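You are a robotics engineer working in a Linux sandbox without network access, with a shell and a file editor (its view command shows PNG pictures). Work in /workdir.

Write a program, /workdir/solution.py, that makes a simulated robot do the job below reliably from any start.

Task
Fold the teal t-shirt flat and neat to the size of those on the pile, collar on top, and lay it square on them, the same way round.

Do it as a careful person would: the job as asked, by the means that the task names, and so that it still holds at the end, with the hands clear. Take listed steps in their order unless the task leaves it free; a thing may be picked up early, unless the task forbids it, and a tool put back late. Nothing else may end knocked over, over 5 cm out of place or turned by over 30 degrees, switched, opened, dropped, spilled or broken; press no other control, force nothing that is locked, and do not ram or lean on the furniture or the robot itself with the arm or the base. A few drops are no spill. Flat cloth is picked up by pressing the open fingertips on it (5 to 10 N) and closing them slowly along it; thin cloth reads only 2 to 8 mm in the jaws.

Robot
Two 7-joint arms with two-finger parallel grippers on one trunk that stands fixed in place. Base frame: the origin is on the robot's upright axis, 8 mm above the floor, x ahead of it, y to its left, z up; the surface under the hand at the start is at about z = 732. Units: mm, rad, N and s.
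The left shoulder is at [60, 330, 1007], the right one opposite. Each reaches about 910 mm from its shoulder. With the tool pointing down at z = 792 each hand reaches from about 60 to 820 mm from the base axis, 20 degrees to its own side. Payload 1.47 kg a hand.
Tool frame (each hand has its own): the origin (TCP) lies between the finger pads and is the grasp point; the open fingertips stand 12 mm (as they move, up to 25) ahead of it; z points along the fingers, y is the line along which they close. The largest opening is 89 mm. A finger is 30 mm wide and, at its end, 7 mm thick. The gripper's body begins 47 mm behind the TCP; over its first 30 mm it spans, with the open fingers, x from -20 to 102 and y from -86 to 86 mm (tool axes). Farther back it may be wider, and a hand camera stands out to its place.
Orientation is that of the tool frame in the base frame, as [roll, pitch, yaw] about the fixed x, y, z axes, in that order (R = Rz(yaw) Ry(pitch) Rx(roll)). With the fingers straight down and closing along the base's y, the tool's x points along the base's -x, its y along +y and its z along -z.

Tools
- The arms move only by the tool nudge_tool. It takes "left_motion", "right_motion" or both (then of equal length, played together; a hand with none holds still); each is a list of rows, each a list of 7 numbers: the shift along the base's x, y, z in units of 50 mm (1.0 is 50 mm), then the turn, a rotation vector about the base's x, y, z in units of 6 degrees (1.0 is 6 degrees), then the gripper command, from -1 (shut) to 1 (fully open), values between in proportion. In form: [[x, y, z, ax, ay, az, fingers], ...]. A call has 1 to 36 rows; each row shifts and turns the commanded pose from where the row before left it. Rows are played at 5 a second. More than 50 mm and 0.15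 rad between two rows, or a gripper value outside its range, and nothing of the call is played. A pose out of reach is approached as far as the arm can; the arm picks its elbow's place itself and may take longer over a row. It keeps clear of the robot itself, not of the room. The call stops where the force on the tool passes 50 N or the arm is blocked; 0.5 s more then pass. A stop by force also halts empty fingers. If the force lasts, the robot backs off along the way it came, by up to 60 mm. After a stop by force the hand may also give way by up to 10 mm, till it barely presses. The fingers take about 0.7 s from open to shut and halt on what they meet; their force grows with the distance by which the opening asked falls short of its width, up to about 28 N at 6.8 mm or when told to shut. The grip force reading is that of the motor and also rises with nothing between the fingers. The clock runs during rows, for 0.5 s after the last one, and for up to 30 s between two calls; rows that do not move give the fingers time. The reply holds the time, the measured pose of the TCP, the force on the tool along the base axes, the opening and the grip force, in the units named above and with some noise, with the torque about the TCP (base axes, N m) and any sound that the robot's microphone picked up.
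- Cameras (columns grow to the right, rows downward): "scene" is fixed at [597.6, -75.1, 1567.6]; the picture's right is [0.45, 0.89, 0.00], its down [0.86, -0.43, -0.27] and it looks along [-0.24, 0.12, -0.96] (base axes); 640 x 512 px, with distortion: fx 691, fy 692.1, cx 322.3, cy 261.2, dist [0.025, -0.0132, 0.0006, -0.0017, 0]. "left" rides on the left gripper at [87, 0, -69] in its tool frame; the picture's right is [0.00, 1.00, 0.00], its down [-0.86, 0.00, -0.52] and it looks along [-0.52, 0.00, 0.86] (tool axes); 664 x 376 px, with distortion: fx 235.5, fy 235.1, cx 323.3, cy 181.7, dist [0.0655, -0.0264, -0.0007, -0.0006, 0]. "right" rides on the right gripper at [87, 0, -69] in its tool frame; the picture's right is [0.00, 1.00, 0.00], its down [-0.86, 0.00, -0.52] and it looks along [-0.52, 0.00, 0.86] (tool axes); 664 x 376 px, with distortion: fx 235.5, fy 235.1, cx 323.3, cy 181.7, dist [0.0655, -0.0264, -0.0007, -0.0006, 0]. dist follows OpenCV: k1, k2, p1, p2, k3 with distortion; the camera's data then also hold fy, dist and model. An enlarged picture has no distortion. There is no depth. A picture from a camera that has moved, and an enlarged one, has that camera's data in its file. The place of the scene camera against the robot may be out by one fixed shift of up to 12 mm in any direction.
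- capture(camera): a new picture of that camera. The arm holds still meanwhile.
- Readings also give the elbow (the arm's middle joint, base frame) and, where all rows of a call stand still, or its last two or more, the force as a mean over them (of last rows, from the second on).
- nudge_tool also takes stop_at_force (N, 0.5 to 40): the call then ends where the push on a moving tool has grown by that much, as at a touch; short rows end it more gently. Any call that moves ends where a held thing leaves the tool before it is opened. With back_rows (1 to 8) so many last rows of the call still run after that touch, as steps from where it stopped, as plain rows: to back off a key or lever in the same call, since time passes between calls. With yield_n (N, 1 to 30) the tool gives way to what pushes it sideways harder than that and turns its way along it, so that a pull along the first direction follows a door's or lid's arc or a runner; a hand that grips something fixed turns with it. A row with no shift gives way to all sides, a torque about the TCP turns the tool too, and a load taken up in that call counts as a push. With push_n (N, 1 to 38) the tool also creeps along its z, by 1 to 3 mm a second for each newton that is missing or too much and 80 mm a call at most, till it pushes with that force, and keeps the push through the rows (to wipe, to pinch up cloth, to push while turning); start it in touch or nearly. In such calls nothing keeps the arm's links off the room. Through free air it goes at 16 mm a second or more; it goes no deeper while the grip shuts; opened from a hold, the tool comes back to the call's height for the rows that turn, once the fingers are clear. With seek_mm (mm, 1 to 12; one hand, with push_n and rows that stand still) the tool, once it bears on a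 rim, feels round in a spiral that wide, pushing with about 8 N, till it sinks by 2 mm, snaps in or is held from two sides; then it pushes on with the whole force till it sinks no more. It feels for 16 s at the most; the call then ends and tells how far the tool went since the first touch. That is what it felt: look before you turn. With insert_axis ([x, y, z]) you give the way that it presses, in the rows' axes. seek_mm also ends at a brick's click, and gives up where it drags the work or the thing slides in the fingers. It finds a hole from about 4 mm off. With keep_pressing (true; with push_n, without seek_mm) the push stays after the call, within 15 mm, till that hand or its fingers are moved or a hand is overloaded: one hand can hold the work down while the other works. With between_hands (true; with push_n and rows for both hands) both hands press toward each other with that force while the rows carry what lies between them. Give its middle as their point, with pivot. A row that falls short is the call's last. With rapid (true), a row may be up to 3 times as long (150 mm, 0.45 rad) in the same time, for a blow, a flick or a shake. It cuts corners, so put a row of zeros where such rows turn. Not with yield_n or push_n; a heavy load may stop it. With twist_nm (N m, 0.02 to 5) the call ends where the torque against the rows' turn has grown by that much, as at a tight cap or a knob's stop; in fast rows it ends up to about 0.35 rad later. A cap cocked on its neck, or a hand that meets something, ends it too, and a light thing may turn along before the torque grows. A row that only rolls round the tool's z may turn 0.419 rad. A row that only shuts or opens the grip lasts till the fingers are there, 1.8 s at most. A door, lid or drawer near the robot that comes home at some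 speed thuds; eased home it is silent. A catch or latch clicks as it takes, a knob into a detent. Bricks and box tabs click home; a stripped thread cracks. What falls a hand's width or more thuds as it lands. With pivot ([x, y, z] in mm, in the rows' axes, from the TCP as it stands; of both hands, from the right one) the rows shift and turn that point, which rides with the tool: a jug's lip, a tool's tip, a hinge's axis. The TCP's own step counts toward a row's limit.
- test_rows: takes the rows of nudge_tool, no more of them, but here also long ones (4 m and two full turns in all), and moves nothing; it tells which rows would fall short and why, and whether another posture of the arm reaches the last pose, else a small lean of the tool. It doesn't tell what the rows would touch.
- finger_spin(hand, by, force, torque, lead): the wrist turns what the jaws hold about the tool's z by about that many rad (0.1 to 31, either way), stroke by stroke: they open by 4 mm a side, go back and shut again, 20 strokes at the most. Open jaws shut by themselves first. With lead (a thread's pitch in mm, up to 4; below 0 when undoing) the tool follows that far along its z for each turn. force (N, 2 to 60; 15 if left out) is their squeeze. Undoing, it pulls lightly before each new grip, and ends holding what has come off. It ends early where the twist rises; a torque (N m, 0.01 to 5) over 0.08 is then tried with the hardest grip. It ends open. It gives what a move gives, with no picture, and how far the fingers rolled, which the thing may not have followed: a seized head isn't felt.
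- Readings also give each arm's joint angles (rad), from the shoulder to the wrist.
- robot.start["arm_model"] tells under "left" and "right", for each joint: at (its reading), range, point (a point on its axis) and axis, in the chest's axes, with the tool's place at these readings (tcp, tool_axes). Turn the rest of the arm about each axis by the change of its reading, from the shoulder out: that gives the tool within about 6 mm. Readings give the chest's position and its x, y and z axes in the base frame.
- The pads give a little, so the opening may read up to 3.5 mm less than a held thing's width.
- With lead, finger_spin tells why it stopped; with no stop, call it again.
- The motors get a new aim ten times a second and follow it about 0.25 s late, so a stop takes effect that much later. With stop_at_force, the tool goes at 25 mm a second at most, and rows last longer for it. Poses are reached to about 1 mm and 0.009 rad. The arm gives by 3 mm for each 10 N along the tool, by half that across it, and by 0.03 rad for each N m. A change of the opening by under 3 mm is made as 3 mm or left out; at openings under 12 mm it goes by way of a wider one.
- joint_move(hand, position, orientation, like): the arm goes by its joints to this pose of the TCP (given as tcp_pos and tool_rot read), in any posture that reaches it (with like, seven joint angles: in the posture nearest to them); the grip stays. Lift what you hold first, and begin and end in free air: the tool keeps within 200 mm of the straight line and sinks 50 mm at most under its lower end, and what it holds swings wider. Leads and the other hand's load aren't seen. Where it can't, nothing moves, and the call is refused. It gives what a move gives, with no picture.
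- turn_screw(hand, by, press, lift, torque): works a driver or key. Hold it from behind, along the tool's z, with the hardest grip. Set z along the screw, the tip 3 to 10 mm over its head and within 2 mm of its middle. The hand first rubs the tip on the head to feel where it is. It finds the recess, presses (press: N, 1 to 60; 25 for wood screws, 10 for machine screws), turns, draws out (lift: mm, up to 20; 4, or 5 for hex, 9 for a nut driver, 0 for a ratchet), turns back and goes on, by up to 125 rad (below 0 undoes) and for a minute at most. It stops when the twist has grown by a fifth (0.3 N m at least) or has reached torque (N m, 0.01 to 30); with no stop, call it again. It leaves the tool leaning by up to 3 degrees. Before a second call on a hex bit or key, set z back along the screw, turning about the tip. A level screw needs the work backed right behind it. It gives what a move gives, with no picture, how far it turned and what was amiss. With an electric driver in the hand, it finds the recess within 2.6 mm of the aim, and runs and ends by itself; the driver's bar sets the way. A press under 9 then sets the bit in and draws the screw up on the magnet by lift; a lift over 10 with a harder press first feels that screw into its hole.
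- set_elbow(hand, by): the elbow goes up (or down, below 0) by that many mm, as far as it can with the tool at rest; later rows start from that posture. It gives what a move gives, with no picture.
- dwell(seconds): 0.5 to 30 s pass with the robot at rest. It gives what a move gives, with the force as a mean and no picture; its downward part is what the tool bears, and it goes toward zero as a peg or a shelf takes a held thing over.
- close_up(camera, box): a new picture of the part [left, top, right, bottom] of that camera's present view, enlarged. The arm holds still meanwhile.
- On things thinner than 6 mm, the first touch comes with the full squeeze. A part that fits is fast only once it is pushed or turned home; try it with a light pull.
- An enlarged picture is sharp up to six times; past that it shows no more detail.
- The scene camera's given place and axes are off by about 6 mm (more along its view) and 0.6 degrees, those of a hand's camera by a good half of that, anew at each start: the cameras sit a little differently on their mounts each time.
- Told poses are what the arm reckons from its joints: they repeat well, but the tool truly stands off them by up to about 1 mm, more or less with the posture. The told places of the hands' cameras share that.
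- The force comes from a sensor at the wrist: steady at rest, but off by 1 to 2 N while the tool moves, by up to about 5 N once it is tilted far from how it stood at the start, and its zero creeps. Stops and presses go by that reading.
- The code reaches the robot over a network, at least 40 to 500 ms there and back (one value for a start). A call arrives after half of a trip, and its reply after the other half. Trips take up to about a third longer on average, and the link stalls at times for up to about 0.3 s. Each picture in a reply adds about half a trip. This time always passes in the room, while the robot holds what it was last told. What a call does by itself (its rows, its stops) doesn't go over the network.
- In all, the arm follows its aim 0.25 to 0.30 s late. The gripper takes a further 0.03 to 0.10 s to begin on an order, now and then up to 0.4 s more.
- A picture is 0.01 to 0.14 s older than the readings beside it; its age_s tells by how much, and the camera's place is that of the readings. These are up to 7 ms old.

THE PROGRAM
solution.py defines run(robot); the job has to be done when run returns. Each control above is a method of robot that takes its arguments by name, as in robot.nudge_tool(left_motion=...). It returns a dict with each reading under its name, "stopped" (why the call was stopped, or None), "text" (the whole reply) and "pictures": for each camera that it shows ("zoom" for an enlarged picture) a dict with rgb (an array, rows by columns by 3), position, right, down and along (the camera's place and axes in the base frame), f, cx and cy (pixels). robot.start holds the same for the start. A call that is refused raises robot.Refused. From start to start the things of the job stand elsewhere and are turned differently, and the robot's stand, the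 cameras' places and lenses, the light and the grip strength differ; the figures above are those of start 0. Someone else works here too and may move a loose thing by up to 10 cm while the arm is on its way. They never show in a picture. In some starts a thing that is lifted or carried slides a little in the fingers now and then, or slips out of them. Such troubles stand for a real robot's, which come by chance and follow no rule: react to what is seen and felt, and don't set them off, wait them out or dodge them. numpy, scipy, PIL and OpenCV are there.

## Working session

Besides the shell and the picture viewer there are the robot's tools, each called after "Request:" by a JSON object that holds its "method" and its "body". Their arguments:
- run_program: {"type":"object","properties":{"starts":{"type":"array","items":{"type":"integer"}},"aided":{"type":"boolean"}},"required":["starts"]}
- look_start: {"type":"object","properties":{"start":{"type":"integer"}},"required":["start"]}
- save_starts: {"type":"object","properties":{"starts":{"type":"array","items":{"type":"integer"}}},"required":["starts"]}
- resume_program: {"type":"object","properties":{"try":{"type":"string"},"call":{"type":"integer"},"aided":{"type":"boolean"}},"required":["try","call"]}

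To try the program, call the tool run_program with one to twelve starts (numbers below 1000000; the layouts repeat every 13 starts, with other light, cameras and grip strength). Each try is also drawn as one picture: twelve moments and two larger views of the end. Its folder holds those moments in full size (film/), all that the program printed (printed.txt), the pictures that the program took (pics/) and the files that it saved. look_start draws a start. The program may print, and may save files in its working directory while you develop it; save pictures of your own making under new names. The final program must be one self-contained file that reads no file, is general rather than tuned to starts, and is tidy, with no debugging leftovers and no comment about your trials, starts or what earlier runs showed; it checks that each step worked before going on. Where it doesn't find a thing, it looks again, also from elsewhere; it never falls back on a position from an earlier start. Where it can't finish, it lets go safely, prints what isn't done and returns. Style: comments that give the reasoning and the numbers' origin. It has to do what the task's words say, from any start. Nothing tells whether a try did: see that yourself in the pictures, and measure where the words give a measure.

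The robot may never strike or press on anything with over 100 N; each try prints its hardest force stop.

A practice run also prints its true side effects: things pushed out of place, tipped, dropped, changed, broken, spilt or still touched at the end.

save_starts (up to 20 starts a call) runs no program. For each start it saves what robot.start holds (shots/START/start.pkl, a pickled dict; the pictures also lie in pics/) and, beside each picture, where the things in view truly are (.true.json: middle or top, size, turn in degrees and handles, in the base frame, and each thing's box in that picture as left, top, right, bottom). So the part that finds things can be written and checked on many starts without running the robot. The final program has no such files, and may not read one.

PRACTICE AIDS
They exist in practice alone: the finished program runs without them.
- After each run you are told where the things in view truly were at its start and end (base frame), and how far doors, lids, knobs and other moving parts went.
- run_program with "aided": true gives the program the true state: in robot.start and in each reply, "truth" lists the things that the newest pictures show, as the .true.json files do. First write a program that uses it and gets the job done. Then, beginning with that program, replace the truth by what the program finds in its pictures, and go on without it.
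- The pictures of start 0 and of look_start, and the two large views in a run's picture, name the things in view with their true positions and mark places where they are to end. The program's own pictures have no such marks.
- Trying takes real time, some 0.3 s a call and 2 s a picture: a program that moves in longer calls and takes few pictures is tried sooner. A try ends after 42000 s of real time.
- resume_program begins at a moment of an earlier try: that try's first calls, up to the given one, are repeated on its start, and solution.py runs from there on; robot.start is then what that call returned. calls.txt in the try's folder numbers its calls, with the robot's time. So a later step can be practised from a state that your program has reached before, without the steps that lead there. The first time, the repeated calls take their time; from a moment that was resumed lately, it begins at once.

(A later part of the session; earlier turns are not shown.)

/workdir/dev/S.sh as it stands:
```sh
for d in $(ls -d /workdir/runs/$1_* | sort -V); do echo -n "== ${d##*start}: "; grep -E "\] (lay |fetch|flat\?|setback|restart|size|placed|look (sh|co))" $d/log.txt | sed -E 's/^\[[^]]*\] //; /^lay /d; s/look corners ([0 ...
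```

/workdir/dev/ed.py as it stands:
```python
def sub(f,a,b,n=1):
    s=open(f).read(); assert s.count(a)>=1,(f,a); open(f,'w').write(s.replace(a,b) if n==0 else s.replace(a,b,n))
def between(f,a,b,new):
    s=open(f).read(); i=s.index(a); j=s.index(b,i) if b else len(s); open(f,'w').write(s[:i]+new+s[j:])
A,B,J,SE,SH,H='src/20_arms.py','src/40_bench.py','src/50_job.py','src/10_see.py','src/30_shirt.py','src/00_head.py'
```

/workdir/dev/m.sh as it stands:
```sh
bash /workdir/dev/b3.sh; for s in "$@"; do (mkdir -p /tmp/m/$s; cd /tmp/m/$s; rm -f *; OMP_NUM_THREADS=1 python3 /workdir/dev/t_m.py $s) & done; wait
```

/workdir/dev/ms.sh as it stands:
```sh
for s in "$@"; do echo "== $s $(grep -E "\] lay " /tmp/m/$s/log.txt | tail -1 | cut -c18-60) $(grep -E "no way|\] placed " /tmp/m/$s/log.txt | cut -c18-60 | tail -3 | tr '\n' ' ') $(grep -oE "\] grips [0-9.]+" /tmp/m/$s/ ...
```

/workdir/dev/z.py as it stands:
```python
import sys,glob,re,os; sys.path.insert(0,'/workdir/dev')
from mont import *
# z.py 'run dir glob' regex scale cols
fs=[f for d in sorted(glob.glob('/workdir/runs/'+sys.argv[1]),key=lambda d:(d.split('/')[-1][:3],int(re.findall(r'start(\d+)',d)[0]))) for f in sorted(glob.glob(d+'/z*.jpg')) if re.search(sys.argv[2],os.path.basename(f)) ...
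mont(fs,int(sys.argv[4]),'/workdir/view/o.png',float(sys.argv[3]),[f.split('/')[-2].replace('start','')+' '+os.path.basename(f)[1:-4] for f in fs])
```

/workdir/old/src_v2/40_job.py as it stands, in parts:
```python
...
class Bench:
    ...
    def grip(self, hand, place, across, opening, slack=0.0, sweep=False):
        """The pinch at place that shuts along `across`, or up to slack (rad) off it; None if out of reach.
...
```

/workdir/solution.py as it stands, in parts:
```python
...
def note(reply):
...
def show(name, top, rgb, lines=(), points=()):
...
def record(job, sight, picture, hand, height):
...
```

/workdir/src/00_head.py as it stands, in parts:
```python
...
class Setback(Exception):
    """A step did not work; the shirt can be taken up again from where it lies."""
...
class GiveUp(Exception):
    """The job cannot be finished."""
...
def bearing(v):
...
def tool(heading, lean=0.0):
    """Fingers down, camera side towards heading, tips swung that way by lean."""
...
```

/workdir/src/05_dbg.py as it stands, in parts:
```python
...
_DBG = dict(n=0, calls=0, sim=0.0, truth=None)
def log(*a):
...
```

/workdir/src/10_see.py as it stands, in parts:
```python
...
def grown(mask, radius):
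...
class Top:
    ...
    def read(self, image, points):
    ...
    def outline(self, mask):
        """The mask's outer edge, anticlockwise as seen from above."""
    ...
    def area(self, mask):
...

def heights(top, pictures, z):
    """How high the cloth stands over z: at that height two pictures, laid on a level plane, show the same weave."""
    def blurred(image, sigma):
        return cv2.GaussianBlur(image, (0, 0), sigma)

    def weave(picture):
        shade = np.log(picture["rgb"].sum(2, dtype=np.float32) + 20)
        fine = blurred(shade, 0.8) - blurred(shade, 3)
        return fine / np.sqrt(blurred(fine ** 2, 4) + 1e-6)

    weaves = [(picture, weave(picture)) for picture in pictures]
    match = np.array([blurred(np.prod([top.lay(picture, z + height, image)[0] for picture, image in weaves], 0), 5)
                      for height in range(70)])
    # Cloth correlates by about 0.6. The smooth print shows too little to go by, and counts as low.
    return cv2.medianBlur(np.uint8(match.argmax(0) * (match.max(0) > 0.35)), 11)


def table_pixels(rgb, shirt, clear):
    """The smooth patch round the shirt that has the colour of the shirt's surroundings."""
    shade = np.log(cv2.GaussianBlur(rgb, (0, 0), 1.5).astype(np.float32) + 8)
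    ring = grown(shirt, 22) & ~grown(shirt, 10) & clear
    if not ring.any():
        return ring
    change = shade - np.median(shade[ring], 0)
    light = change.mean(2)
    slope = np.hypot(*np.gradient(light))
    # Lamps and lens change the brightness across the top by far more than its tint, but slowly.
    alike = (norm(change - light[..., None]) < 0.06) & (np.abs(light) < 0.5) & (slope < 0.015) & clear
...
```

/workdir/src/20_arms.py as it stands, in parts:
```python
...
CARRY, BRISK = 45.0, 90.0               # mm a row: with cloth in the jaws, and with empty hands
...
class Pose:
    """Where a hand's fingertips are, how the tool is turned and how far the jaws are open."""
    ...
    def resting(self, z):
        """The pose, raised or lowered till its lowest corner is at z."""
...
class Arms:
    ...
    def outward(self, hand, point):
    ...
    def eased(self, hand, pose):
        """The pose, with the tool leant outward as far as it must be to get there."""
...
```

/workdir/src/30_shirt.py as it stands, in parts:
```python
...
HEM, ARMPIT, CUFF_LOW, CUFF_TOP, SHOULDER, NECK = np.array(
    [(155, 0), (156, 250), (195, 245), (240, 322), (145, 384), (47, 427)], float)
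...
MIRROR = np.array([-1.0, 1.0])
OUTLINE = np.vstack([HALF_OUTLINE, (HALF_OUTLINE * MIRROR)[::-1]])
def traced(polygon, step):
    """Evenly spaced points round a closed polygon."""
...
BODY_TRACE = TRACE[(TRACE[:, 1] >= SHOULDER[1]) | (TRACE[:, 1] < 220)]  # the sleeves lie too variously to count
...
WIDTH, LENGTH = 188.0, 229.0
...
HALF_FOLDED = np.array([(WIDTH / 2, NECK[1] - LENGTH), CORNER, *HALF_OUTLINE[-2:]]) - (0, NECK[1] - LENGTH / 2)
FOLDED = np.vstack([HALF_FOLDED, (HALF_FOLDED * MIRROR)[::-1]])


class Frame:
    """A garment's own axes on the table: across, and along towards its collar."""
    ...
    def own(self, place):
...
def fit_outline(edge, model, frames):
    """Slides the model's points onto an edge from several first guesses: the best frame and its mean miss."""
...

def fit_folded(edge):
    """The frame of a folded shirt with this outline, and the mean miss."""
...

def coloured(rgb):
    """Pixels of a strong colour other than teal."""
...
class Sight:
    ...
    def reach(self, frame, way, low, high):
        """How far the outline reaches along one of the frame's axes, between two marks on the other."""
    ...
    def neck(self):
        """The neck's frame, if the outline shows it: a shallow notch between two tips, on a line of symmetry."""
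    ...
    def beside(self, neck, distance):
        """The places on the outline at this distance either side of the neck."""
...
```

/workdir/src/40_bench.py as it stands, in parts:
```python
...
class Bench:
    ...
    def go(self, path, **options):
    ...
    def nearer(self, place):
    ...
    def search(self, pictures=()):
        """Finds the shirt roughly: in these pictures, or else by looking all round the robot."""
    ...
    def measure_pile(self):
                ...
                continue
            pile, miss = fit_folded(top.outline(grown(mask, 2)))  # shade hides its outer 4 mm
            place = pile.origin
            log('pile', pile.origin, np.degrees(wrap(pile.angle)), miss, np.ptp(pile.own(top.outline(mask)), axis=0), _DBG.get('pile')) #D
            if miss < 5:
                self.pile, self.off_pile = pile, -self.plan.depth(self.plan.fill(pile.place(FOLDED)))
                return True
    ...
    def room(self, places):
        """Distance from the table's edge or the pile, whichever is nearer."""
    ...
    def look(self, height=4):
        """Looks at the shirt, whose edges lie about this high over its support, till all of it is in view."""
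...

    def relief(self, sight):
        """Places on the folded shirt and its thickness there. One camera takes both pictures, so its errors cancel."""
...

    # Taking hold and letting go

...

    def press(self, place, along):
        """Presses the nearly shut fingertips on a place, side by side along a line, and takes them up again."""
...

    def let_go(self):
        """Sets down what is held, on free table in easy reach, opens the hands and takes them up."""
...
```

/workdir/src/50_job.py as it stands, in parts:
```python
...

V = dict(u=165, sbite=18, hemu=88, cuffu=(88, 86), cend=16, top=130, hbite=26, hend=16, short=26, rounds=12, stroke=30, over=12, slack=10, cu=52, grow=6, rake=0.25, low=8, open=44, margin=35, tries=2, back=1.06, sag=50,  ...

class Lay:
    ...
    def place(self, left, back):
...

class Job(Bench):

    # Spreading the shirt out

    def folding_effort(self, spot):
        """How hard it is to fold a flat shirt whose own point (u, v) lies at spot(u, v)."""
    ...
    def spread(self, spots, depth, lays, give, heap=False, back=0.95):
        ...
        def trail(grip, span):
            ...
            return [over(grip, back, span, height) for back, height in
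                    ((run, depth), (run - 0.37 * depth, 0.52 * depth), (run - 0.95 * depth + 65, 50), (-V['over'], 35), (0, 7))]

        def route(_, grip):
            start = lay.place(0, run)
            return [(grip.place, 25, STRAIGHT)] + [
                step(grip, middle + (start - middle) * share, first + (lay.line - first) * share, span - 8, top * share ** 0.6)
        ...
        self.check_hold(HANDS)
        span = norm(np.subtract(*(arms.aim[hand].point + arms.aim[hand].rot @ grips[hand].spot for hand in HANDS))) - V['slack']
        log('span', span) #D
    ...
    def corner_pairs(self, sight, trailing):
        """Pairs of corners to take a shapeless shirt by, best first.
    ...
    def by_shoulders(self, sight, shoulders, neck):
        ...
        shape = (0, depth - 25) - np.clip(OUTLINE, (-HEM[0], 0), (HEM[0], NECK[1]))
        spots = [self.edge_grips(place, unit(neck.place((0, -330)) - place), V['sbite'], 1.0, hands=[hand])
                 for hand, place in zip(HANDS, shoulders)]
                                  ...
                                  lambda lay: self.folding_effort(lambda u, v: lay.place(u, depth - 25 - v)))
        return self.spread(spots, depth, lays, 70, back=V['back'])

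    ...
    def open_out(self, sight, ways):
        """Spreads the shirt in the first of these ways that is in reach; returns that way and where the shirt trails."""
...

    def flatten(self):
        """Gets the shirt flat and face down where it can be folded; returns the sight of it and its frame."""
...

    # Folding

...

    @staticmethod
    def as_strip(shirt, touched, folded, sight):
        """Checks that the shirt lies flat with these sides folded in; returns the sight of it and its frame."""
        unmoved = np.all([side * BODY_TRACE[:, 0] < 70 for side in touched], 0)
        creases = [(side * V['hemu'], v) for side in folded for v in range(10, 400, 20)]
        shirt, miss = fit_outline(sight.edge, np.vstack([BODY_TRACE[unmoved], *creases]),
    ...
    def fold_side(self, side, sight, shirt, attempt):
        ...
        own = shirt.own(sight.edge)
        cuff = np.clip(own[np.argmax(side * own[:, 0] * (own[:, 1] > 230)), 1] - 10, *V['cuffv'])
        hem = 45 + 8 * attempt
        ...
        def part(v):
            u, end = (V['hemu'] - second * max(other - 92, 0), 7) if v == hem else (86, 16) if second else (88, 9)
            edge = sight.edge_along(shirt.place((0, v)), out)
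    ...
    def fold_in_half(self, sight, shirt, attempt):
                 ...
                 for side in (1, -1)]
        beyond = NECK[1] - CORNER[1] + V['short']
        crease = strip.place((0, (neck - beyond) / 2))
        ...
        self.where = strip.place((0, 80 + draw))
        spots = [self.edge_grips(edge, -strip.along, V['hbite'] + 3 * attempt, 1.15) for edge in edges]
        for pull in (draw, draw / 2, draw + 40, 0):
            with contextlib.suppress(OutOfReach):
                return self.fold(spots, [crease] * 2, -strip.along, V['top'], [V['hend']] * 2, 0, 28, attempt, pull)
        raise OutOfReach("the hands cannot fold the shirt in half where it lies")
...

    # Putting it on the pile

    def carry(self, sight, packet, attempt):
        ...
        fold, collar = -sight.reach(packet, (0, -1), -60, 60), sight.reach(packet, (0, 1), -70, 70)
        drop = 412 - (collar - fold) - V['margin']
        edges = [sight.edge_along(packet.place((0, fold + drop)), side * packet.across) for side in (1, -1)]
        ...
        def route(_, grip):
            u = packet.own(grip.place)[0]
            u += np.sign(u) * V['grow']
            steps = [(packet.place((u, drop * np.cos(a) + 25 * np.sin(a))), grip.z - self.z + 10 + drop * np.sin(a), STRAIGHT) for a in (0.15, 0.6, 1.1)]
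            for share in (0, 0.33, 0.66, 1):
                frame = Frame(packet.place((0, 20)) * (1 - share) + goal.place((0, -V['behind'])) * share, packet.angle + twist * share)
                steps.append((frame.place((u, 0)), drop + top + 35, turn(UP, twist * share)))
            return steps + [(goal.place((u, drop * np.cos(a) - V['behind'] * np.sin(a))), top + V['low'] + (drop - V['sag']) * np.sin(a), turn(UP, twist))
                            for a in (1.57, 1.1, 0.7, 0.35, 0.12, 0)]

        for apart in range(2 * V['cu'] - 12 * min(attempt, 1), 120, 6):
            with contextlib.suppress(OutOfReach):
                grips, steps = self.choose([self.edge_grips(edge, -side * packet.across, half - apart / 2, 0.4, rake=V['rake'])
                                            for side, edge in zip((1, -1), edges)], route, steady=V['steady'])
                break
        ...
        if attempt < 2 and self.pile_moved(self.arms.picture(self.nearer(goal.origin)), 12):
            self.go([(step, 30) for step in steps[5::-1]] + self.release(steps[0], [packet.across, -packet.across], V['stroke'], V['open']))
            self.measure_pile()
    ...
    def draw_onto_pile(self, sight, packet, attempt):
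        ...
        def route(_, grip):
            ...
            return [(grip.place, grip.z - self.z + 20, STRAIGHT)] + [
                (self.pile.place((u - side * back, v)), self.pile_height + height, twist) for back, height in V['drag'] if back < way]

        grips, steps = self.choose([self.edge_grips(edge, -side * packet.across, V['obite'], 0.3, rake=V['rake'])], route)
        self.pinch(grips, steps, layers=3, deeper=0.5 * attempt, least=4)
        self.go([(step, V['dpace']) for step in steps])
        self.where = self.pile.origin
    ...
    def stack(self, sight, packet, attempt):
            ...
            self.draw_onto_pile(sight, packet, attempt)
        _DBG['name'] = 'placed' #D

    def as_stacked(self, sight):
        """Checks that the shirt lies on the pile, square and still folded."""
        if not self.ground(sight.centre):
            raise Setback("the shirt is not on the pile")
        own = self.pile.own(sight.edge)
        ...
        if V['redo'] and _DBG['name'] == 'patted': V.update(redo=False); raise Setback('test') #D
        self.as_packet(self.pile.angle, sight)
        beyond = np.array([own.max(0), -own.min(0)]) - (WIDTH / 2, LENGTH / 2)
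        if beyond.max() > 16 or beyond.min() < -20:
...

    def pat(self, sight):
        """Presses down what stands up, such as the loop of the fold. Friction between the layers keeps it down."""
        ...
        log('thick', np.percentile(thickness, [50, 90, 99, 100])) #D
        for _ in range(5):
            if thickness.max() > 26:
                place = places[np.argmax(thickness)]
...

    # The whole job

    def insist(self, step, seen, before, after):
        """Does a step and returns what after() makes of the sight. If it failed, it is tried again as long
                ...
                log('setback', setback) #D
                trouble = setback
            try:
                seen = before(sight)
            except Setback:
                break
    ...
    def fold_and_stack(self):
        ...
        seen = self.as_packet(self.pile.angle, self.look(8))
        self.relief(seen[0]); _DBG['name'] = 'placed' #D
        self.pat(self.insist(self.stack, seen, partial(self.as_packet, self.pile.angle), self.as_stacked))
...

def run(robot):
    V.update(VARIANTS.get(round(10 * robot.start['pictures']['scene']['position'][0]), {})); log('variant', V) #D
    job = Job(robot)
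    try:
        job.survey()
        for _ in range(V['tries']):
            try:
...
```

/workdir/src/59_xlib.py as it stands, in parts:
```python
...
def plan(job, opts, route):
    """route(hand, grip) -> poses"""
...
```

View /workdir/view/o.png

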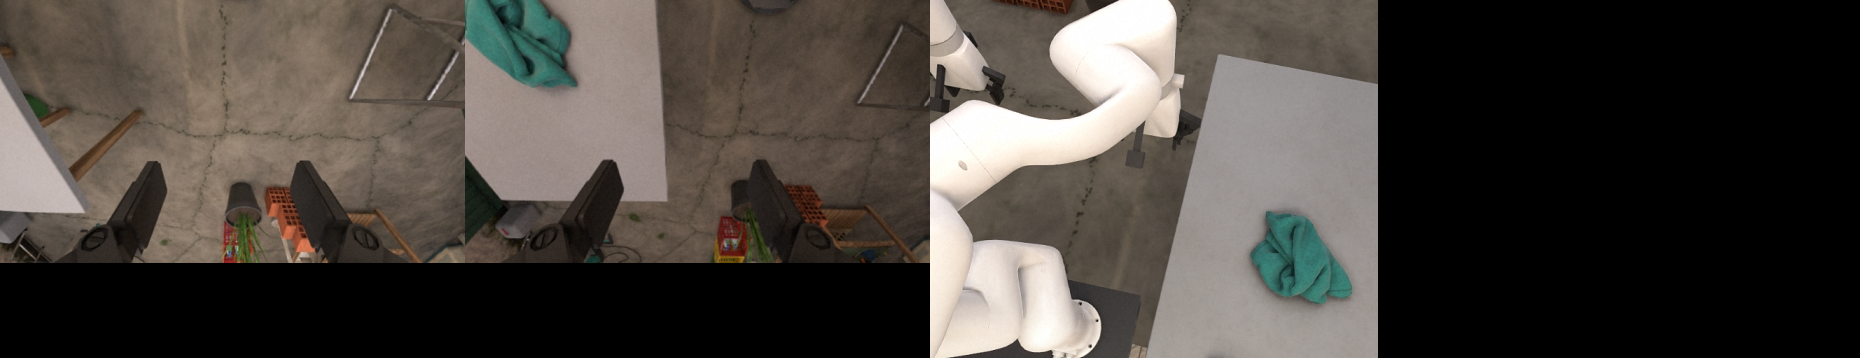

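```bash
cd /workdir && mkdir -p old/src_v9 && cp src/*.py old/src_v9/ && python3 - <<'E'
import sys; sys.path.insert(0,'dev')
from ed import *
# 1. scale-free fit of a folded outline
between(SH,'def fit_folded(edge):','def coloured(rgb):','''def fit_folded(edge, angles):
    """The frame of a folded shirt with this outline, and the mean miss of its shape.

    The outline is first scaled to the model's area, since a lens is known to 2 or 3 % only."""
    centre = edge.mean(0)
    scale = np.sqrt(FOLDED_AREA / cv2.contourArea(np.float32(edge)))
    return fit_outline(centre + scale * (edge - centre), traced(FOLDED, 5), [Frame(centre, a) for a in angles])


''')
sub(SH,'''FOLDED = np.vstack([HALF_FOLDED, (HALF_FOLDED * MIRROR)[::-1]])
''','''FOLDED = np.vstack([HALF_FOLDED, (HALF_FOLDED * MIRROR)[::-1]])
FLAT_AREA, FOLDED_AREA = (cv2.contourArea(np.float32(shape)) for shape in (OUTLINE, FOLDED))
''')
sub(B,'''            pile, miss = fit_folded(top.outline(grown(mask, 2)))  # shade hides its outer 4 mm
''','''            edge = top.outline(mask)
            pile, miss = fit_folded(edge, np.radians(cv2.minAreaRect(np.float32(edge))[2] + np.arange(0, 360, 90)))
''')
sub(B,"            if miss < 5:\n                self.pile, self.off_pile","            if miss < 4 and 0.75 < top.area(mask) / FOLDED_AREA < 1.15:\n                self.pile, self.off_pile")
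# stereo goes to debug
s=open(SE).read(); i=s.index('def heights('); j=s.index('def table_pixels'); h=s[i:j]; open(SE,'w').write(s[:i]+s[j:])
between(B,'    def relief(self, sight):','    # Taking hold and letting go','')
between(B,'    def press(self, place, along):','    def let_go(self):','')
between(J,'    def pat(self, sight):','    # The whole job','''    def pat(self):
        """Pats the shirt down on the pile; friction between the layers then keeps the loops of its folds flat."""
        hand, z, path = self.nearer(self.pile.origin), self.z + self.pile_height, []
        rot = tool(bearing(self.arms.outward(hand, self.pile.origin)))
        for v, u in itertools.product((45, -22, -87), (0, -63, 63)):
            pose = self.arms.eased(hand, Pose(np.append(self.pile.place((u, v)), z), rot, 20))
            # About 5 N squeezes the folded shirt to 10 mm. The pauses keep the fingers from cutting corners.
            high, low = ({hand: pose.resting(z + height)} for height in (50, 9))
            path += [(high, CARRY), (high, CARRY), (low, 21), (low, 21), (high, 21)]
        self.go(path)

''')
between(J,"        self.relief(seen[0]); _DBG['name'] = 'placed' #D","\n\ndef run(robot):","""        _DBG['name'] = 'placed' #D
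        self.insist(self.stack, seen, partial(self.as_packet, self.pile.angle), self.as_stacked)
        self.pat()
        _DBG['name'] = 'patted' #D
        self.as_stacked(self.look(8), 4.2)
""")
between(J,'''    @staticmethod
    def as_packet(angle, sight):''','    # Putting it on the pile','''    def as_packet(self, angle, sight, limit=5.5):
        """Checks that the shirt is folded to the pile's size, print up; returns the sight of it and its frame."""
        packet, miss = fit_folded(sight.edge, [angle])
        size = np.ptp(packet.own(sight.edge), axis=0)
        log('size', size, miss, sight.print_area, sight.area / size.prod()) #D
        if miss > limit + self.leeway or np.abs(size - (WIDTH, LENGTH)).max() > 24 or sight.print_area < 1000:
            raise Setback("the folded shirt is not the size and shape of the others")
        return sight, packet

''')
sub(J,"    def as_stacked(self, sight):","    def as_stacked(self, sight, limit=5.5):")
sub(J,"        self.as_packet(self.pile.angle, sight)\n        beyond","        self.as_packet(self.pile.angle, sight, limit)\n        beyond")
sub(J,"class Job(Bench):\n","class Job(Bench):\n    leeway = 0.0  # mm added to the limits on a shape's mean miss; it grows each time the job is begun anew\n")
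sub(J,"                trouble = setback\n                job.let_go()\n","                trouble = setback\n                job.leeway += 0.3\n                job.let_go()\n")
# 2. second cuff higher
sub(J,"(86, 16) if second","(86, V['cend']) if second")
# 3./4. flatten
between(J,'    def flatten(self):','    # Folding','''    def as_flat(self, sight, neck, limit):
        """The shirt's frame if it lies flat and face down where it can be folded, else None."""
        shirt = Frame(neck.place((0, -NECK[1])), neck.angle)
        borne = self.plan.read(self.on_table, shirt.place(BODY_TRACE)) > 0  # what overhangs droops out of shape
        if borne.mean() < 0.6 or sight.print_area > 300:
            return None
        shirt, miss = fit_outline(sight.edge, BODY_TRACE[borne], [shirt])
        effort = self.folding_effort(lambda u, v: shirt.place((u, v)))
        log('flat?', miss, min(sight.reach(shirt, (side, 0), 200, 380) for side in (1, -1)), effort, sight.area, self.room(shirt.place(BODY_TRACE)).min()) #D
        return shirt if miss < limit and effort < 520 and self.room(shirt.place(BODY_TRACE)).min() > -15 else None

    def flatten(self):
        """Gets the shirt flat and face down where it can be folded; returns the sight of it and its frame."""
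        # A flat body misses its outline by 2 to 3 mm, one with a tucked corner by 4. What hanging does not cure
        # is put up with in the end. A curled sleeve does no harm, as it ends up inside the folds.
        trailing, hung, failed, limit = None, 0, 0, 3.2
        for _ in range(V['rounds']):
            sight, ways = self.look(), []
            if sight.area > 0.74 * FLAT_AREA and (neck := sight.neck()):
                if hung and (shirt := self.as_flat(sight, neck, limit)):
                    return sight, shirt
                trailing = -neck.along
                if hung < 2:
                    ways.append((self.by_shoulders, sight.beside(neck, V['u']), neck))
            ways += [(self.by_corners, pair, trailing is None) for pair in self.corner_pairs(sight, trailing)]
            if ways and trailing is not None:
                ways.insert(1, (self.bring, ways[0][1], trailing))
            if V['mess'] is not None: ways = [] #D
            try:
                step, trailing = self.open_out(sight, ways[max(failed - 1, 0):])  # after two failures, another way
                hung, failed = {self.by_shoulders: hung + 1, self.bring: hung}.get(step, 0), 0
                limit += 0.35 * (step == self.by_shoulders)
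            except Setback as setback:
                log('setback', setback) #D
                self.let_go()
                trailing, failed = None, failed + 1
        self.look() #D
        raise GiveUp("the shirt would not lie flat")

''')
sub(J,"cend=16","cend=26"); sub(J,"rounds=12","rounds=16"); sub(J,"tries=2","tries=3")
E
bash dev/m.sh 0 8 10 21; bash dev/ms.sh 0 8 10 21; grep "\] pile \[" /tmp/m/21/log.txt | cut -c1-80; tail -5 /tmp/m/0/log.txt | cut -c1-200; cd /tmp && python3 -c "
import sys; sys.path.insert(0,'/workdir'); import solution as S; print(S.FLAT_AREA,S.FOLDED_AREA)"
```

```text
1688 solution.py
== 0  lay [732, 29] 80.0 [-0.98  0.17] 295.16 ] placed [-96, -119] [96, 114] 0.95 ] placed [-96, -118] [96, 113] 0.96  0.85 1.55 1.26 1.1 1.12 2.92 0.78 
== 8  lay [772, 137] 90.0 [-1.  0.] 299.85  placed [-96, -119] [96, 113] 0.96 ] placed [-96, -118] [96, 114] 0.96  1.6 2.11 2.46 2.66 1.4 1.41 3.77 1.63 
== 10  lay [777, -58] 90.0 [-1.  0.] 295.15  no way [24, 48] 0 0  placed [-96, -119] [96, 113] 0.96 ] placed [-96, -119] [96, 113] 0.96  1.4 1.86 2.04 1.25 1.52 3.66 0.31 
== 21  lay [772, 137] 90.0 [-1.  0.] 298.26  placed [-96, -119] [96, 113] 0.96 ] placed [-96, -119] [96, 114] 0.96  1.6 2.15 2.17 1.76 1.4 1.41 3.76 1.63 
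[    2   5.0 c9] pile [713, -268] 18.04 1.18 [184, 220] None
[    9 119.0 c81] pile [713, -268] 17.91 1.25 [182, 218] None
[    8 140.6 c111]    ! 
[    8 141.4 c114]   l 4 [420, 330, 1132] w 89.0 F [0. 0. 0.] q [ 1.3 -0.4 -0.8  2.2 -0.3  1.3 -2.5]
[    8 141.4 c114]   r 4 [424, -254, 1131] w 89.0 F [0. 0. 0.] q [ 1.7 -0.5 -1.1  2.  -0.4  1.4 -2.4]
[    8 141.4 c114]    ! 
[    8 141.4 c114] size [192, 232] 0.86 3828.0 0.96
140745.0 41211.74476623535
```

```bash
cd /workdir && python3 - <<'E'
import sys,re; sys.path.insert(0,'dev')
from ed import *
s=open(J).read()
i=s.index('V = dict('); j=s.index('\n',i)
s=s[:i]+'''V = dict(one=False, redo=False, mess=None, tries=3) #D
CREASE = WIDTH / 2 - 6  # where a side is folded; the loop of the fold adds 6 mm
RAKE = 0.25             # rad; lifts the inner finger by the folded shirt's thickness, 13 mm over a 50 mm opening'''+s[j:]
open(J,'w').write(s)
for a,b in {"V['over']":'12',"V['slack']":'10',"V['sbite']":'18',"V['back']":'1.06',"V['u']":'165',"V['rounds']":'16',"V['hemu']":'CREASE',
  "*V['cuffv']":'295, 345',"(86, V['cend'])":'(CREASE - 2, 26)',"else (88, 9)":'else (CREASE, 9)',"V['short']":'26',"V['hbite']":'26',"V['top']":'130',"V['hend']":'16',
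  "V['margin']":'35',"V['du']":'-2',"V['grow']":'6',"V['behind']":'25',"V['low']":'8',"V['sag']":'50',"2 * V['cu']":'104',"V['rake']":'RAKE',
  "V['steady']":'1.3',"V['stroke']":'30',"V['open']":'44',"V['ov']":'-8',"V['obite']":'40',"V['dpace']":'25',
  "V['drag']":'stages'}.items(): sub(J,a,b,0)
sub(J,'''
        def route(_, grip):
            u, v = packet.own(grip.place)''','''        # (way still to go, height over the pile): held this high, the cloth slides over the edge without pushing it.
        stages = (215, 40), (150, 45), (100, 55), (45, 58), (10, 38), (-8, 18), (-8, 8)

        def route(_, grip):
            u, v = packet.own(grip.place)''')
sub(J,"for _ in range(V['tries']):","for _ in range(5):\n            if _ == V['tries']: break #D")
E
grep -n "V\[" src/50_job.py | grep -v '#D$'
cat > dev/final.sh <<'E'
cd /workdir; python3 - <<'P'
import re
s=''.join(open('src/'+f).read() for f in ('00_head.py','10_see.py','20_arms.py','30_shirt.py','40_bench.py','50_job.py'))
s='\n'.join(l for l in s.split('\n') if not l.rstrip().endswith('#D'))
open('solution.py','w').write(s)
print(len(s.split('\n')),'lines; longest',max(map(len,s.split('\n'))),[w for w in ('_DBG','log(','note(','show(','V[','record(') if re.search(r'(?<![\w.])'+re.escape(w),s)])
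P
E
bash dev/final.sh; python3 -m pyflakes solution.py 2>&1 | head; bash dev/m.sh 0 8 10; bash dev/ms.sh 0 8 10; cat dev/build.sh dev/variants.py; python3 - <<'E'
print([(s,s%13) for s in range(200,226)])
E
```

```text
1568 lines; longest 153 []
python3.13: No module named pyflakes
1693 solution.py
== 0  lay [732, 29] 80.0 [-0.98  0.17] 295.16 ] placed [-96, -119] [96, 114] 0.95 ] placed [-96, -118] [96, 113] 0.96  0.85 1.55 1.26 1.1 1.12 2.92 0.78 
== 8  lay [772, 137] 90.0 [-1.  0.] 299.85  placed [-96, -119] [96, 113] 0.96 ] placed [-96, -118] [96, 114] 0.96  1.6 2.11 2.46 2.66 1.4 1.41 3.77 1.63 
== 10  lay [777, -58] 90.0 [-1.  0.] 295.15  no way [24, 48] 0 0  placed [-96, -119] [96, 113] 0.96 ] placed [-96, -119] [96, 113] 0.96  1.4 1.86 2.04 1.25 1.52 3.66 0.31 
#!/bin/bash
cd /workdir; cat "${@/#/src/}" > solution.py; python3 -m py_compile solution.py && wc -l solution.py
import pickle,sys
def add(starts,variants):
    d={round(10*pickle.load(open(f'/workdir/shots/{s}/start.pkl','rb'))['pictures']['scene']['position'][0]):v for s,v in zip(starts,variants)}
    assert len(d)==len(starts)
    s=open('/workdir/solution.py').read().replace('VARIANTS = {}','VARIANTS = '+repr(d)); open('/workdir/solution.py','w').write(s)
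[(200, 5), (201, 6), (202, 7), (203, 8), (204, 9), (205, 10), (206, 11), (207, 12), (208, 0), (209, 1), (210, 2), (211, 3), (212, 4), (213, 5), (214, 6), (215, 7), (216, 8), (217, 9), (218, 10), (219, 11), (220, 12), (221, 0), (222, 1), (223, 2), (224, 3), (225, 4)]
```

Request:
{"method": "run_program", "body": {"starts": [200,201,202,203,204,205,206,207,208,209,210,211]}}

```text
start 200: the program ran to its end; ended at 209 s after 96 calls; force stops 0; side effects: none; picture: runs/033_start200/film.png
truly, at the start (base frame, mm): teal t-shirt middle [573.0, -106.0, 772.0], its own corners (two of the hem, then the upper outer ends) [[589.0, -116.0, 747.0], [568.0, -53.0, 748.0], [554.0, -13.0, 752.0], [622.0, -192.0, 747.0]], the middle of its top edge [597.0, 6.0, 748.0], 24% lying open; folded orange t-shirt middle [534.0, -350.0, 777.0], turned -83.0 degrees; folded white t-shirt middle [545.0, -343.0, 756.0], turned -85.0 degrees
truly, at the end (base frame, mm): teal t-shirt middle [523.0, -352.0, 799.0], its own corners (two of the hem, then the upper outer ends) [[595.0, -309.0, 796.0], [601.0, -378.0, 795.0], [533.0, -336.0, 793.0], [539.0, -377.0, 797.0]], the middle of its top edge [643.0, -334.0, 789.0], 28% lying open; folded orange t-shirt middle [534.0, -350.0, 777.0], turned -83.0 degrees; folded white t-shirt middle [545.0, -343.0, 756.0], turned -85.0 degrees

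start 201: the program ran to its end; ended at 227 s after 97 calls; force stops 0; side effects: none; picture: runs/033_start201/film.png
truly, at the start (base frame, mm): teal t-shirt middle [510.0, -10.0, 770.0], its own corners (two of the hem, then the upper outer ends) [[528.0, -15.0, 746.0], [487.0, 38.0, 746.0], [460.0, 71.0, 750.0], [585.0, -74.0, 746.0]], the middle of its top edge [494.0, 104.0, 746.0], 24% lying open; folded orange t-shirt middle [471.0, -217.0, 776.0], turned -106.0 degrees; folded white t-shirt middle [480.0, -214.0, 755.0], turned -108.0 degrees
truly, at the end (base frame, mm): teal t-shirt middle [461.0, -216.0, 797.0], its own corners (two of the hem, then the upper outer ends) [[552.0, -189.0, 793.0], [527.0, -266.0, 794.0], [469.0, -184.0, 793.0], [469.0, -250.0, 797.0]], the middle of its top edge [576.0, -248.0, 788.0], 29% lying open; folded orange t-shirt middle [471.0, -217.0, 776.0], turned -106.0 degrees; folded white t-shirt middle [480.0, -214.0, 755.0], turned -108.0 degrees

start 202: the program ran to its end; ended at 235 s after 115 calls; force stops 0; side effects: none; picture: runs/033_start202/film.png
truly, at the start (base frame, mm): teal t-shirt middle [517.0, -64.0, 761.0], its own corners (two of the hem, then the upper outer ends) [[534.0, -74.0, 737.0], [510.0, -11.0, 737.0], [495.0, 28.0, 741.0], [570.0, -148.0, 736.0]], the middle of its top edge [537.0, 49.0, 737.0], 24% lying open; folded orange t-shirt middle [613.0, -346.0, 767.0], turned -68.0 degrees; folded white t-shirt middle [621.0, -339.0, 745.0], turned -70.0 degrees
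truly, at the end (base frame, mm): teal t-shirt middle [603.0, -348.0, 787.0], its own corners (two of the hem, then the upper outer ends) [[654.0, -301.0, 787.0], [670.0, -360.0, 782.0], [644.0, -301.0, 788.0], [627.0, -375.0, 786.0]], the middle of its top edge [711.0, -297.0, 779.0], 30% lying open; folded orange t-shirt middle [613.0, -346.0, 767.0], turned -68.0 degrees; folded white t-shirt middle [621.0, -339.0, 745.0], turned -70.0 degrees

start 203: the program ran to its end; ended at 415 s after 167 calls; force stops 0; side effects: none; picture: runs/033_start203/film.png
truly, at the start (base frame, mm): teal t-shirt middle [640.0, 20.0, 760.0], its own corners (two of the hem, then the upper outer ends) [[655.0, 9.0, 736.0], [638.0, 73.0, 736.0], [626.0, 114.0, 740.0], [684.0, -69.0, 735.0]], the middle of its top edge [670.0, 131.0, 736.0], 24% lying open; folded orange t-shirt middle [712.0, -269.0, 766.0], turned -72.0 degrees; folded white t-shirt middle [721.0, -257.0, 744.0], turned -75.0 degrees
truly, at the end (base frame, mm): teal t-shirt middle [640.0, 126.0, 737.0], its own corners (two of the hem, then the upper outer ends) [[421.0, -31.0, 717.0], [421.0, 275.0, 727.0], [744.0, 364.0, 735.0], [727.0, -60.0, 735.0]], the middle of its top edge [841.0, 127.0, 736.0], 94% lying open
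Not done: the shirt would not lie flat

start 204: the program ran to its end; ended at 215 s after 102 calls; force stops 0; side effects: none; picture: runs/033_start204/film.png
truly, at the start (base frame, mm): teal t-shirt middle [686.0, 15.0, 767.0], its own corners (two of the hem, then the upper outer ends) [[705.0, 13.0, 742.0], [657.0, 60.0, 743.0], [627.0, 89.0, 747.0], [769.0, -39.0, 742.0]], the middle of its top edge [656.0, 126.0, 743.0], 24% lying open; folded orange t-shirt middle [641.0, -381.0, 772.0], turned -70.0 degrees; folded white t-shirt middle [649.0, -373.0, 751.0], turned -73.0 degrees
truly, at the end (base frame, mm): teal t-shirt middle [633.0, -385.0, 793.0], its own corners (two of the hem, then the upper outer ends) [[688.0, -316.0, 791.0], [713.0, -405.0, 791.0], [646.0, -358.0, 794.0], [663.0, -405.0, 792.0]], the middle of its top edge [743.0, -341.0, 785.0], 31% lying open; folded orange t-shirt middle [641.0, -381.0, 772.0], turned -70.0 degrees; folded white t-shirt middle [649.0, -373.0, 751.0], turned -73.0 degrees

start 205: the program ran to its end; ended at 723 s after 278 calls; force stops 0; side effects: none; picture: runs/033_start205/film.png
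truly, at the start (base frame, mm): teal t-shirt middle [645.0, -219.0, 760.0], its own corners (two of the hem, then the upper outer ends) [[661.0, -230.0, 736.0], [642.0, -166.0, 736.0], [629.0, -126.0, 740.0], [692.0, -306.0, 735.0]], the middle of its top edge [672.0, -108.0, 736.0], 24% lying open; folded orange t-shirt middle [629.0, -524.0, 766.0], turned -97.0 degrees; folded white t-shirt middle [639.0, -523.0, 745.0], turned -100.0 degrees
truly, at the end (base frame, mm): teal t-shirt middle [445.0, -71.0, 745.0], its own corners (two of the hem, then the upper outer ends) [[376.0, -91.0, 740.0], [387.0, -30.0, 743.0], [425.0, -117.0, 744.0], [420.0, -27.0, 747.0]], the middle of its top edge [355.0, -50.0, 689.0], 26% lying open
Not done: the folded shirt is not the size and shape of the others

start 206: the program ran to its end; ended at 578 s after 276 calls; force stops 0; side effects: none; picture: runs/033_start206/film.png
truly, at the start (base frame, mm): teal t-shirt middle [516.0, 141.0, 774.0], its own corners (two of the hem, then the upper outer ends) [[535.0, 140.0, 749.0], [486.0, 186.0, 750.0], [455.0, 214.0, 754.0], [599.0, 89.0, 749.0]], the middle of its top edge [484.0, 252.0, 750.0], 24% lying open; folded orange t-shirt middle [533.0, -142.0, 779.0], turned -79.0 degrees; folded white t-shirt middle [544.0, -131.0, 758.0], turned -81.0 degrees
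truly, at the end (base frame, mm): teal t-shirt middle [520.0, -144.0, 801.0], its own corners (two of the hem, then the upper outer ends) [[606.0, -91.0, 799.0], [569.0, -176.0, 795.0], [537.0, -155.0, 795.0], [542.0, -175.0, 801.0]], the middle of its top edge [636.0, -128.0, 791.0], 28% lying open; folded orange t-shirt middle [533.0, -142.0, 779.0], turned -79.0 degrees; folded white t-shirt middle [544.0, -131.0, 758.0], turned -81.0 degrees

start 207: the program ran to its end; ended at 211 s after 100 calls; force stops 0; side effects: none; picture: runs/033_start207/film.png
truly, at the start (base frame, mm): teal t-shirt middle [543.0, 49.0, 762.0], its own corners (two of the hem, then the upper outer ends) [[555.0, 35.0, 738.0], [551.0, 102.0, 738.0], [547.0, 144.0, 742.0], [569.0, -46.0, 738.0]], the middle of its top edge [594.0, 152.0, 738.0], 24% lying open; folded orange t-shirt middle [557.0, -342.0, 768.0], turned -83.0 degrees; folded white t-shirt middle [569.0, -331.0, 747.0], turned -85.0 degrees
truly, at the end (base frame, mm): teal t-shirt middle [544.0, -349.0, 789.0], its own corners (two of the hem, then the upper outer ends) [[611.0, -314.0, 787.0], [613.0, -372.0, 787.0], [546.0, -358.0, 783.0], [582.0, -397.0, 791.0]], the middle of its top edge [665.0, -329.0, 780.0], 29% lying open; folded orange t-shirt middle [557.0, -342.0, 768.0], turned -83.0 degrees; folded white t-shirt middle [569.0, -331.0, 747.0], turned -85.0 degrees

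start 208: the program ran to its end; ended at 237 s after 104 calls; force stops 0; side effects: none; picture: runs/033_start208/film.png
truly, at the start (base frame, mm): teal t-shirt middle [540.0, 31.0, 759.0], its own corners (two of the hem, then the upper outer ends) [[553.0, 16.0, 735.0], [552.0, 83.0, 735.0], [550.0, 125.0, 739.0], [562.0, -66.0, 734.0]], the middle of its top edge [597.0, 131.0, 735.0], 24% lying open; folded orange t-shirt middle [463.0, -245.0, 765.0], turned -102.0 degrees; folded white t-shirt middle [472.0, -248.0, 743.0], turned -104.0 degrees
truly, at the end (base frame, mm): teal t-shirt middle [446.0, -243.0, 786.0], its own corners (two of the hem, then the upper outer ends) [[533.0, -211.0, 782.0], [508.0, -290.0, 783.0], [427.0, -269.0, 781.0], [465.0, -287.0, 791.0]], the middle of its top edge [561.0, -267.0, 779.0], 29% lying open; folded orange t-shirt middle [463.0, -245.0, 765.0], turned -102.0 degrees; folded white t-shirt middle [472.0, -248.0, 743.0], turned -104.0 degrees

start 209: the program ran to its end; ended at 238 s after 97 calls; force stops 0; side effects: none; picture: runs/033_start209/film.png
truly, at the start (base frame, mm): teal t-shirt middle [583.0, -67.0, 757.0], its own corners (two of the hem, then the upper outer ends) [[602.0, -67.0, 732.0], [549.0, -26.0, 732.0], [516.0, 0.0, 736.0], [671.0, -112.0, 732.0]], the middle of its top edge [541.0, 40.0, 732.0], 24% lying open; folded orange t-shirt middle [546.0, -301.0, 762.0], turned -60.0 degrees; folded white t-shirt middle [552.0, -295.0, 741.0], turned -62.0 degrees
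truly, at the end (base frame, mm): teal t-shirt middle [532.0, -305.0, 783.0], its own corners (two of the hem, then the upper outer ends) [[577.0, -232.0, 781.0], [612.0, -300.0, 782.0], [544.0, -326.0, 780.0], [577.0, -325.0, 785.0]], the middle of its top edge [634.0, -242.0, 774.0], 30% lying open; folded orange t-shirt middle [546.0, -301.0, 762.0], turned -60.0 degrees; folded white t-shirt middle [552.0, -295.0, 741.0], turned -62.0 degrees

start 210: the program ran to its end; ended at 429 s after 146 calls; force stops 0; side effects: none; picture: runs/033_start210/film.png
truly, at the start (base frame, mm): teal t-shirt middle [324.0, -821.0, 770.0], its own corners (two of the hem, then the upper outer ends) [[325.0, -840.0, 745.0], [365.0, -787.0, 745.0], [391.0, -753.0, 749.0], [281.0, -909.0, 745.0]], the middle of its top edge [431.0, -777.0, 746.0], 24% lying open
truly, at the end (base frame, mm): teal t-shirt middle [476.0, -731.0, 767.0], its own corners (two of the hem, then the upper outer ends) [[390.0, -704.0, 758.0], [409.0, -928.0, 749.0], [467.0, -712.0, 764.0], [559.0, -583.0, 745.0]], the middle of its top edge [438.0, -691.0, 746.0], 26% lying open
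Not done: the shirt would not lie flat

start 211: the program ran to its end; ended at 628 s after 319 calls; force stops 1, the hardest at 61 N; side effects: none; picture: runs/033_start211/film.png
truly, at the start (base frame, mm): teal t-shirt middle [378.0, -57.0, 773.0], its own corners (two of the hem, then the upper outer ends) [[396.0, -63.0, 749.0], [360.0, -7.0, 749.0], [337.0, 29.0, 753.0], [446.0, -128.0, 748.0]], the middle of its top edge [374.0, 58.0, 749.0], 24% lying open; folded orange t-shirt middle [446.0, -394.0, 779.0], turned -98.0 degrees; folded white t-shirt middle [456.0, -397.0, 757.0], turned -101.0 degrees
truly, at the end (base frame, mm): teal t-shirt middle [458.0, 12.0, 756.0], its own corners (two of the hem, then the upper outer ends) [[678.0, 41.0, 764.0], [663.0, -8.0, 757.0], [367.0, 39.0, 790.0], [359.0, -13.0, 763.0]], the middle of its top edge [262.0, -5.0, 749.0], 47% lying open
Not done: a side is not folded as it should be
```

```bash
cd /workdir; bash dev/S.sh 033 1200
```

```text
== 200: C110 C136 S (2.8,12) [193,231] 0.91 placed [-96,-115] [97,117] 0.88 [193,233] 0.88 placed [-95,-118] [94,120] 0.91 [188,238] 0.91 
== 201: C103 C135 S (1.97,7.61) [197,225] 0.93 [197,226] 0.93 placed [-100,-115] [106,116] 0.9 [206,232] 0.9 placed [-100,-117] [105,118] 0.9 [206,236] 0.9 
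== 202: C109 C138 S (2.58,10) !jaws caught too little [188,447] 0.92 !folded shirt is not th [195,230] 0.92 [196,230] 0.92 placed [-107,-116] [96,119] 0.87 [199,235] 0.89 placed [-104,-119] [94,122] 0.91 [196,240] 0.91 
== 203: C108 C131 S (2.2,74) S (2.6,55) C136 S (2.71,66) S (1.89,76) C137 S (2.03,36) S (2.82,75) C137 S (2.43,51) S (2.86,63) C138 S (1.97,48) S 
== 204: C79 C126 S (2.99,24) [196,222] 0.91 [192,227] 0.92 placed [-99,-113] [105,122] 0.9 [203,233] 0.91 placed [-98,-115] [104,123] 0.91 [202,238] 0.91 
== 205: C104 C137 S (2.94,21) [193,214] 0.9 [191,239] 0.89 placed [-106,-120] [92,120] 0.88 [198,238] 0.89 placed [-103,-122] [88,123] 0.9 [192,244] 0.9 restart the folded shirt is not the s F C61 C96 C128 C142 S (2.99,16) !jaws caught too little !a side is not folded a [191,206] 0.89 !folded shirt is not th restart the folded shirt is not the s C66 C132 S (2.54,16) [194,205] 0.88 !folded shirt is not th restart the folded shirt is not the s 
== 206: C95 C132 S (4.17,26) S (3.82,24) !shirt no longer lies f restart the shirt no longer lies flat C104 C132 S (2.8,532) (6.39,528) S (3.61,65) !a side is not folded a restart a side is not folded as it sh C44 C73 C76 C120 S (3.64,525) (7.65,634) S (2.93,83) !a side is not folded a [187,221] 0.89 [187,219] 0.89 placed [-97,-116] [97,111] 0.88 [186,228] 0.92 placed [-97,-118] [96,113] 0.89 [187,230] 0.93 
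== 207: C93 C135 S (2.89,25) [187,231] 0.91 [186,229] 0.93 placed [-88,-118] [99,120] 0.92 [187,239] 0.92 placed [-90,-120] [98,123] 0.92 [187,242] 0.92 
== 208: C98 C131 S (3.58,18) S (2.8,16) [190,237] 0.89 [186,234] 0.9 placed [-90,-119] [96,115] 0.9 [185,234] 0.91 placed [-90,-123] [95,120] 0.9 [185,242] 0.9 
== 209: C93 C134 S (2.73,13) [189,231] 0.92 [193,232] 0.9 placed [-101,-117] [94,115] 0.91 [195,230] 0.92 placed [-102,-121] [93,120] 0.91 [195,241] 0.91 
== 210: F 
== 211: C101 C138 S (1.81,0.0) !jaws caught too little [187,441] 0.91 !folded shirt is not th !jaws caught too little [187,442] 0.92 !folded shirt is not th [188,222] 0.93 [192,221] 0.91 placed [-91,-111] [101,114] 0.89 [191,225] 0.89 !folded shirt is not th [191,225] 0.89 restart the folded shirt is not the s C65 C123 S (1.77,0.0) !stopped in row 2 (righ !shirt no longer lies f [189,213] 0.92 [188,213] 0.93 !jaws caught too little !shirt is not on the pi [188,212] 0.91 !jaws caught too little !shirt is not on the pi [183,213] 0.89 placed [-88,-109] [106,105] 0.83 [195,217] 0.81 !folded shirt is not th [195,217] 0.81 restart the folded shirt is not the s C22 C60 C129 S C134 S (3.13,0.0) !a side is not folded a restart a side is not folded as it sh 
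```

```bash
cd /workdir && python3 dev/z.py '033_*' 'patted|xside' 0.5 6; grep -h "\] size" runs/033_start{200,201,202,204,205,206,207,208,209,211}/log.txt | awk '{print $(NF-4),$(NF-3),$(NF-2)}' | tr '\n' ';'
```

```text
[193, 231] 2.55;[193, 231] 2.87;[193, 233] 2.93;[188, 238] 2.99;[197, 225] 3.35;[197, 226] 3.1;[206, 232] 3.17;[206, 236] 3.06;[188, 447] 15.62;[195, 230] 2.8;[196, 230] 2.34;[199, 235] 2.38;[196, 240] 2.16;[196, 222] 3.49;[192, 227] 2.8;[203, 233] 2.52;[202, 238] 2.17;[193, 214] 5.08;[191, 239] 3.09;[198, 238] 3.05;[192, 244] 3.26;[191, 206] 6.43;[194, 205] 7.83;[187, 221] 2.65;[187, 219] 2.41;[186, 228] 1.67;[187, 230] 1.83;[187, 231] 2.21;[186, 229] 2.03;[187, 239] 2.92;[187, 242] 3.49;[190, 237] 2.53;[186, 234] 2.46;[185, 234] 2.3;[185, 242] 3.11;[189, 231] 2.87;[193, 232] 2.81;[195, 230] 2.37;[195, 241] 2.53;[187, 441] 15.9;[187, 442] 18.7;[188, 222] 2.5;[192, 221] 2.64;[191, 225] 2.28;[191, 225] 2.28;[189, 213] 3.77;[188, 213] 3.34;[188, 212] 3.17;[183, 213] 3.72;[195, 217] 4.73;[195, 217] 4.73;
```

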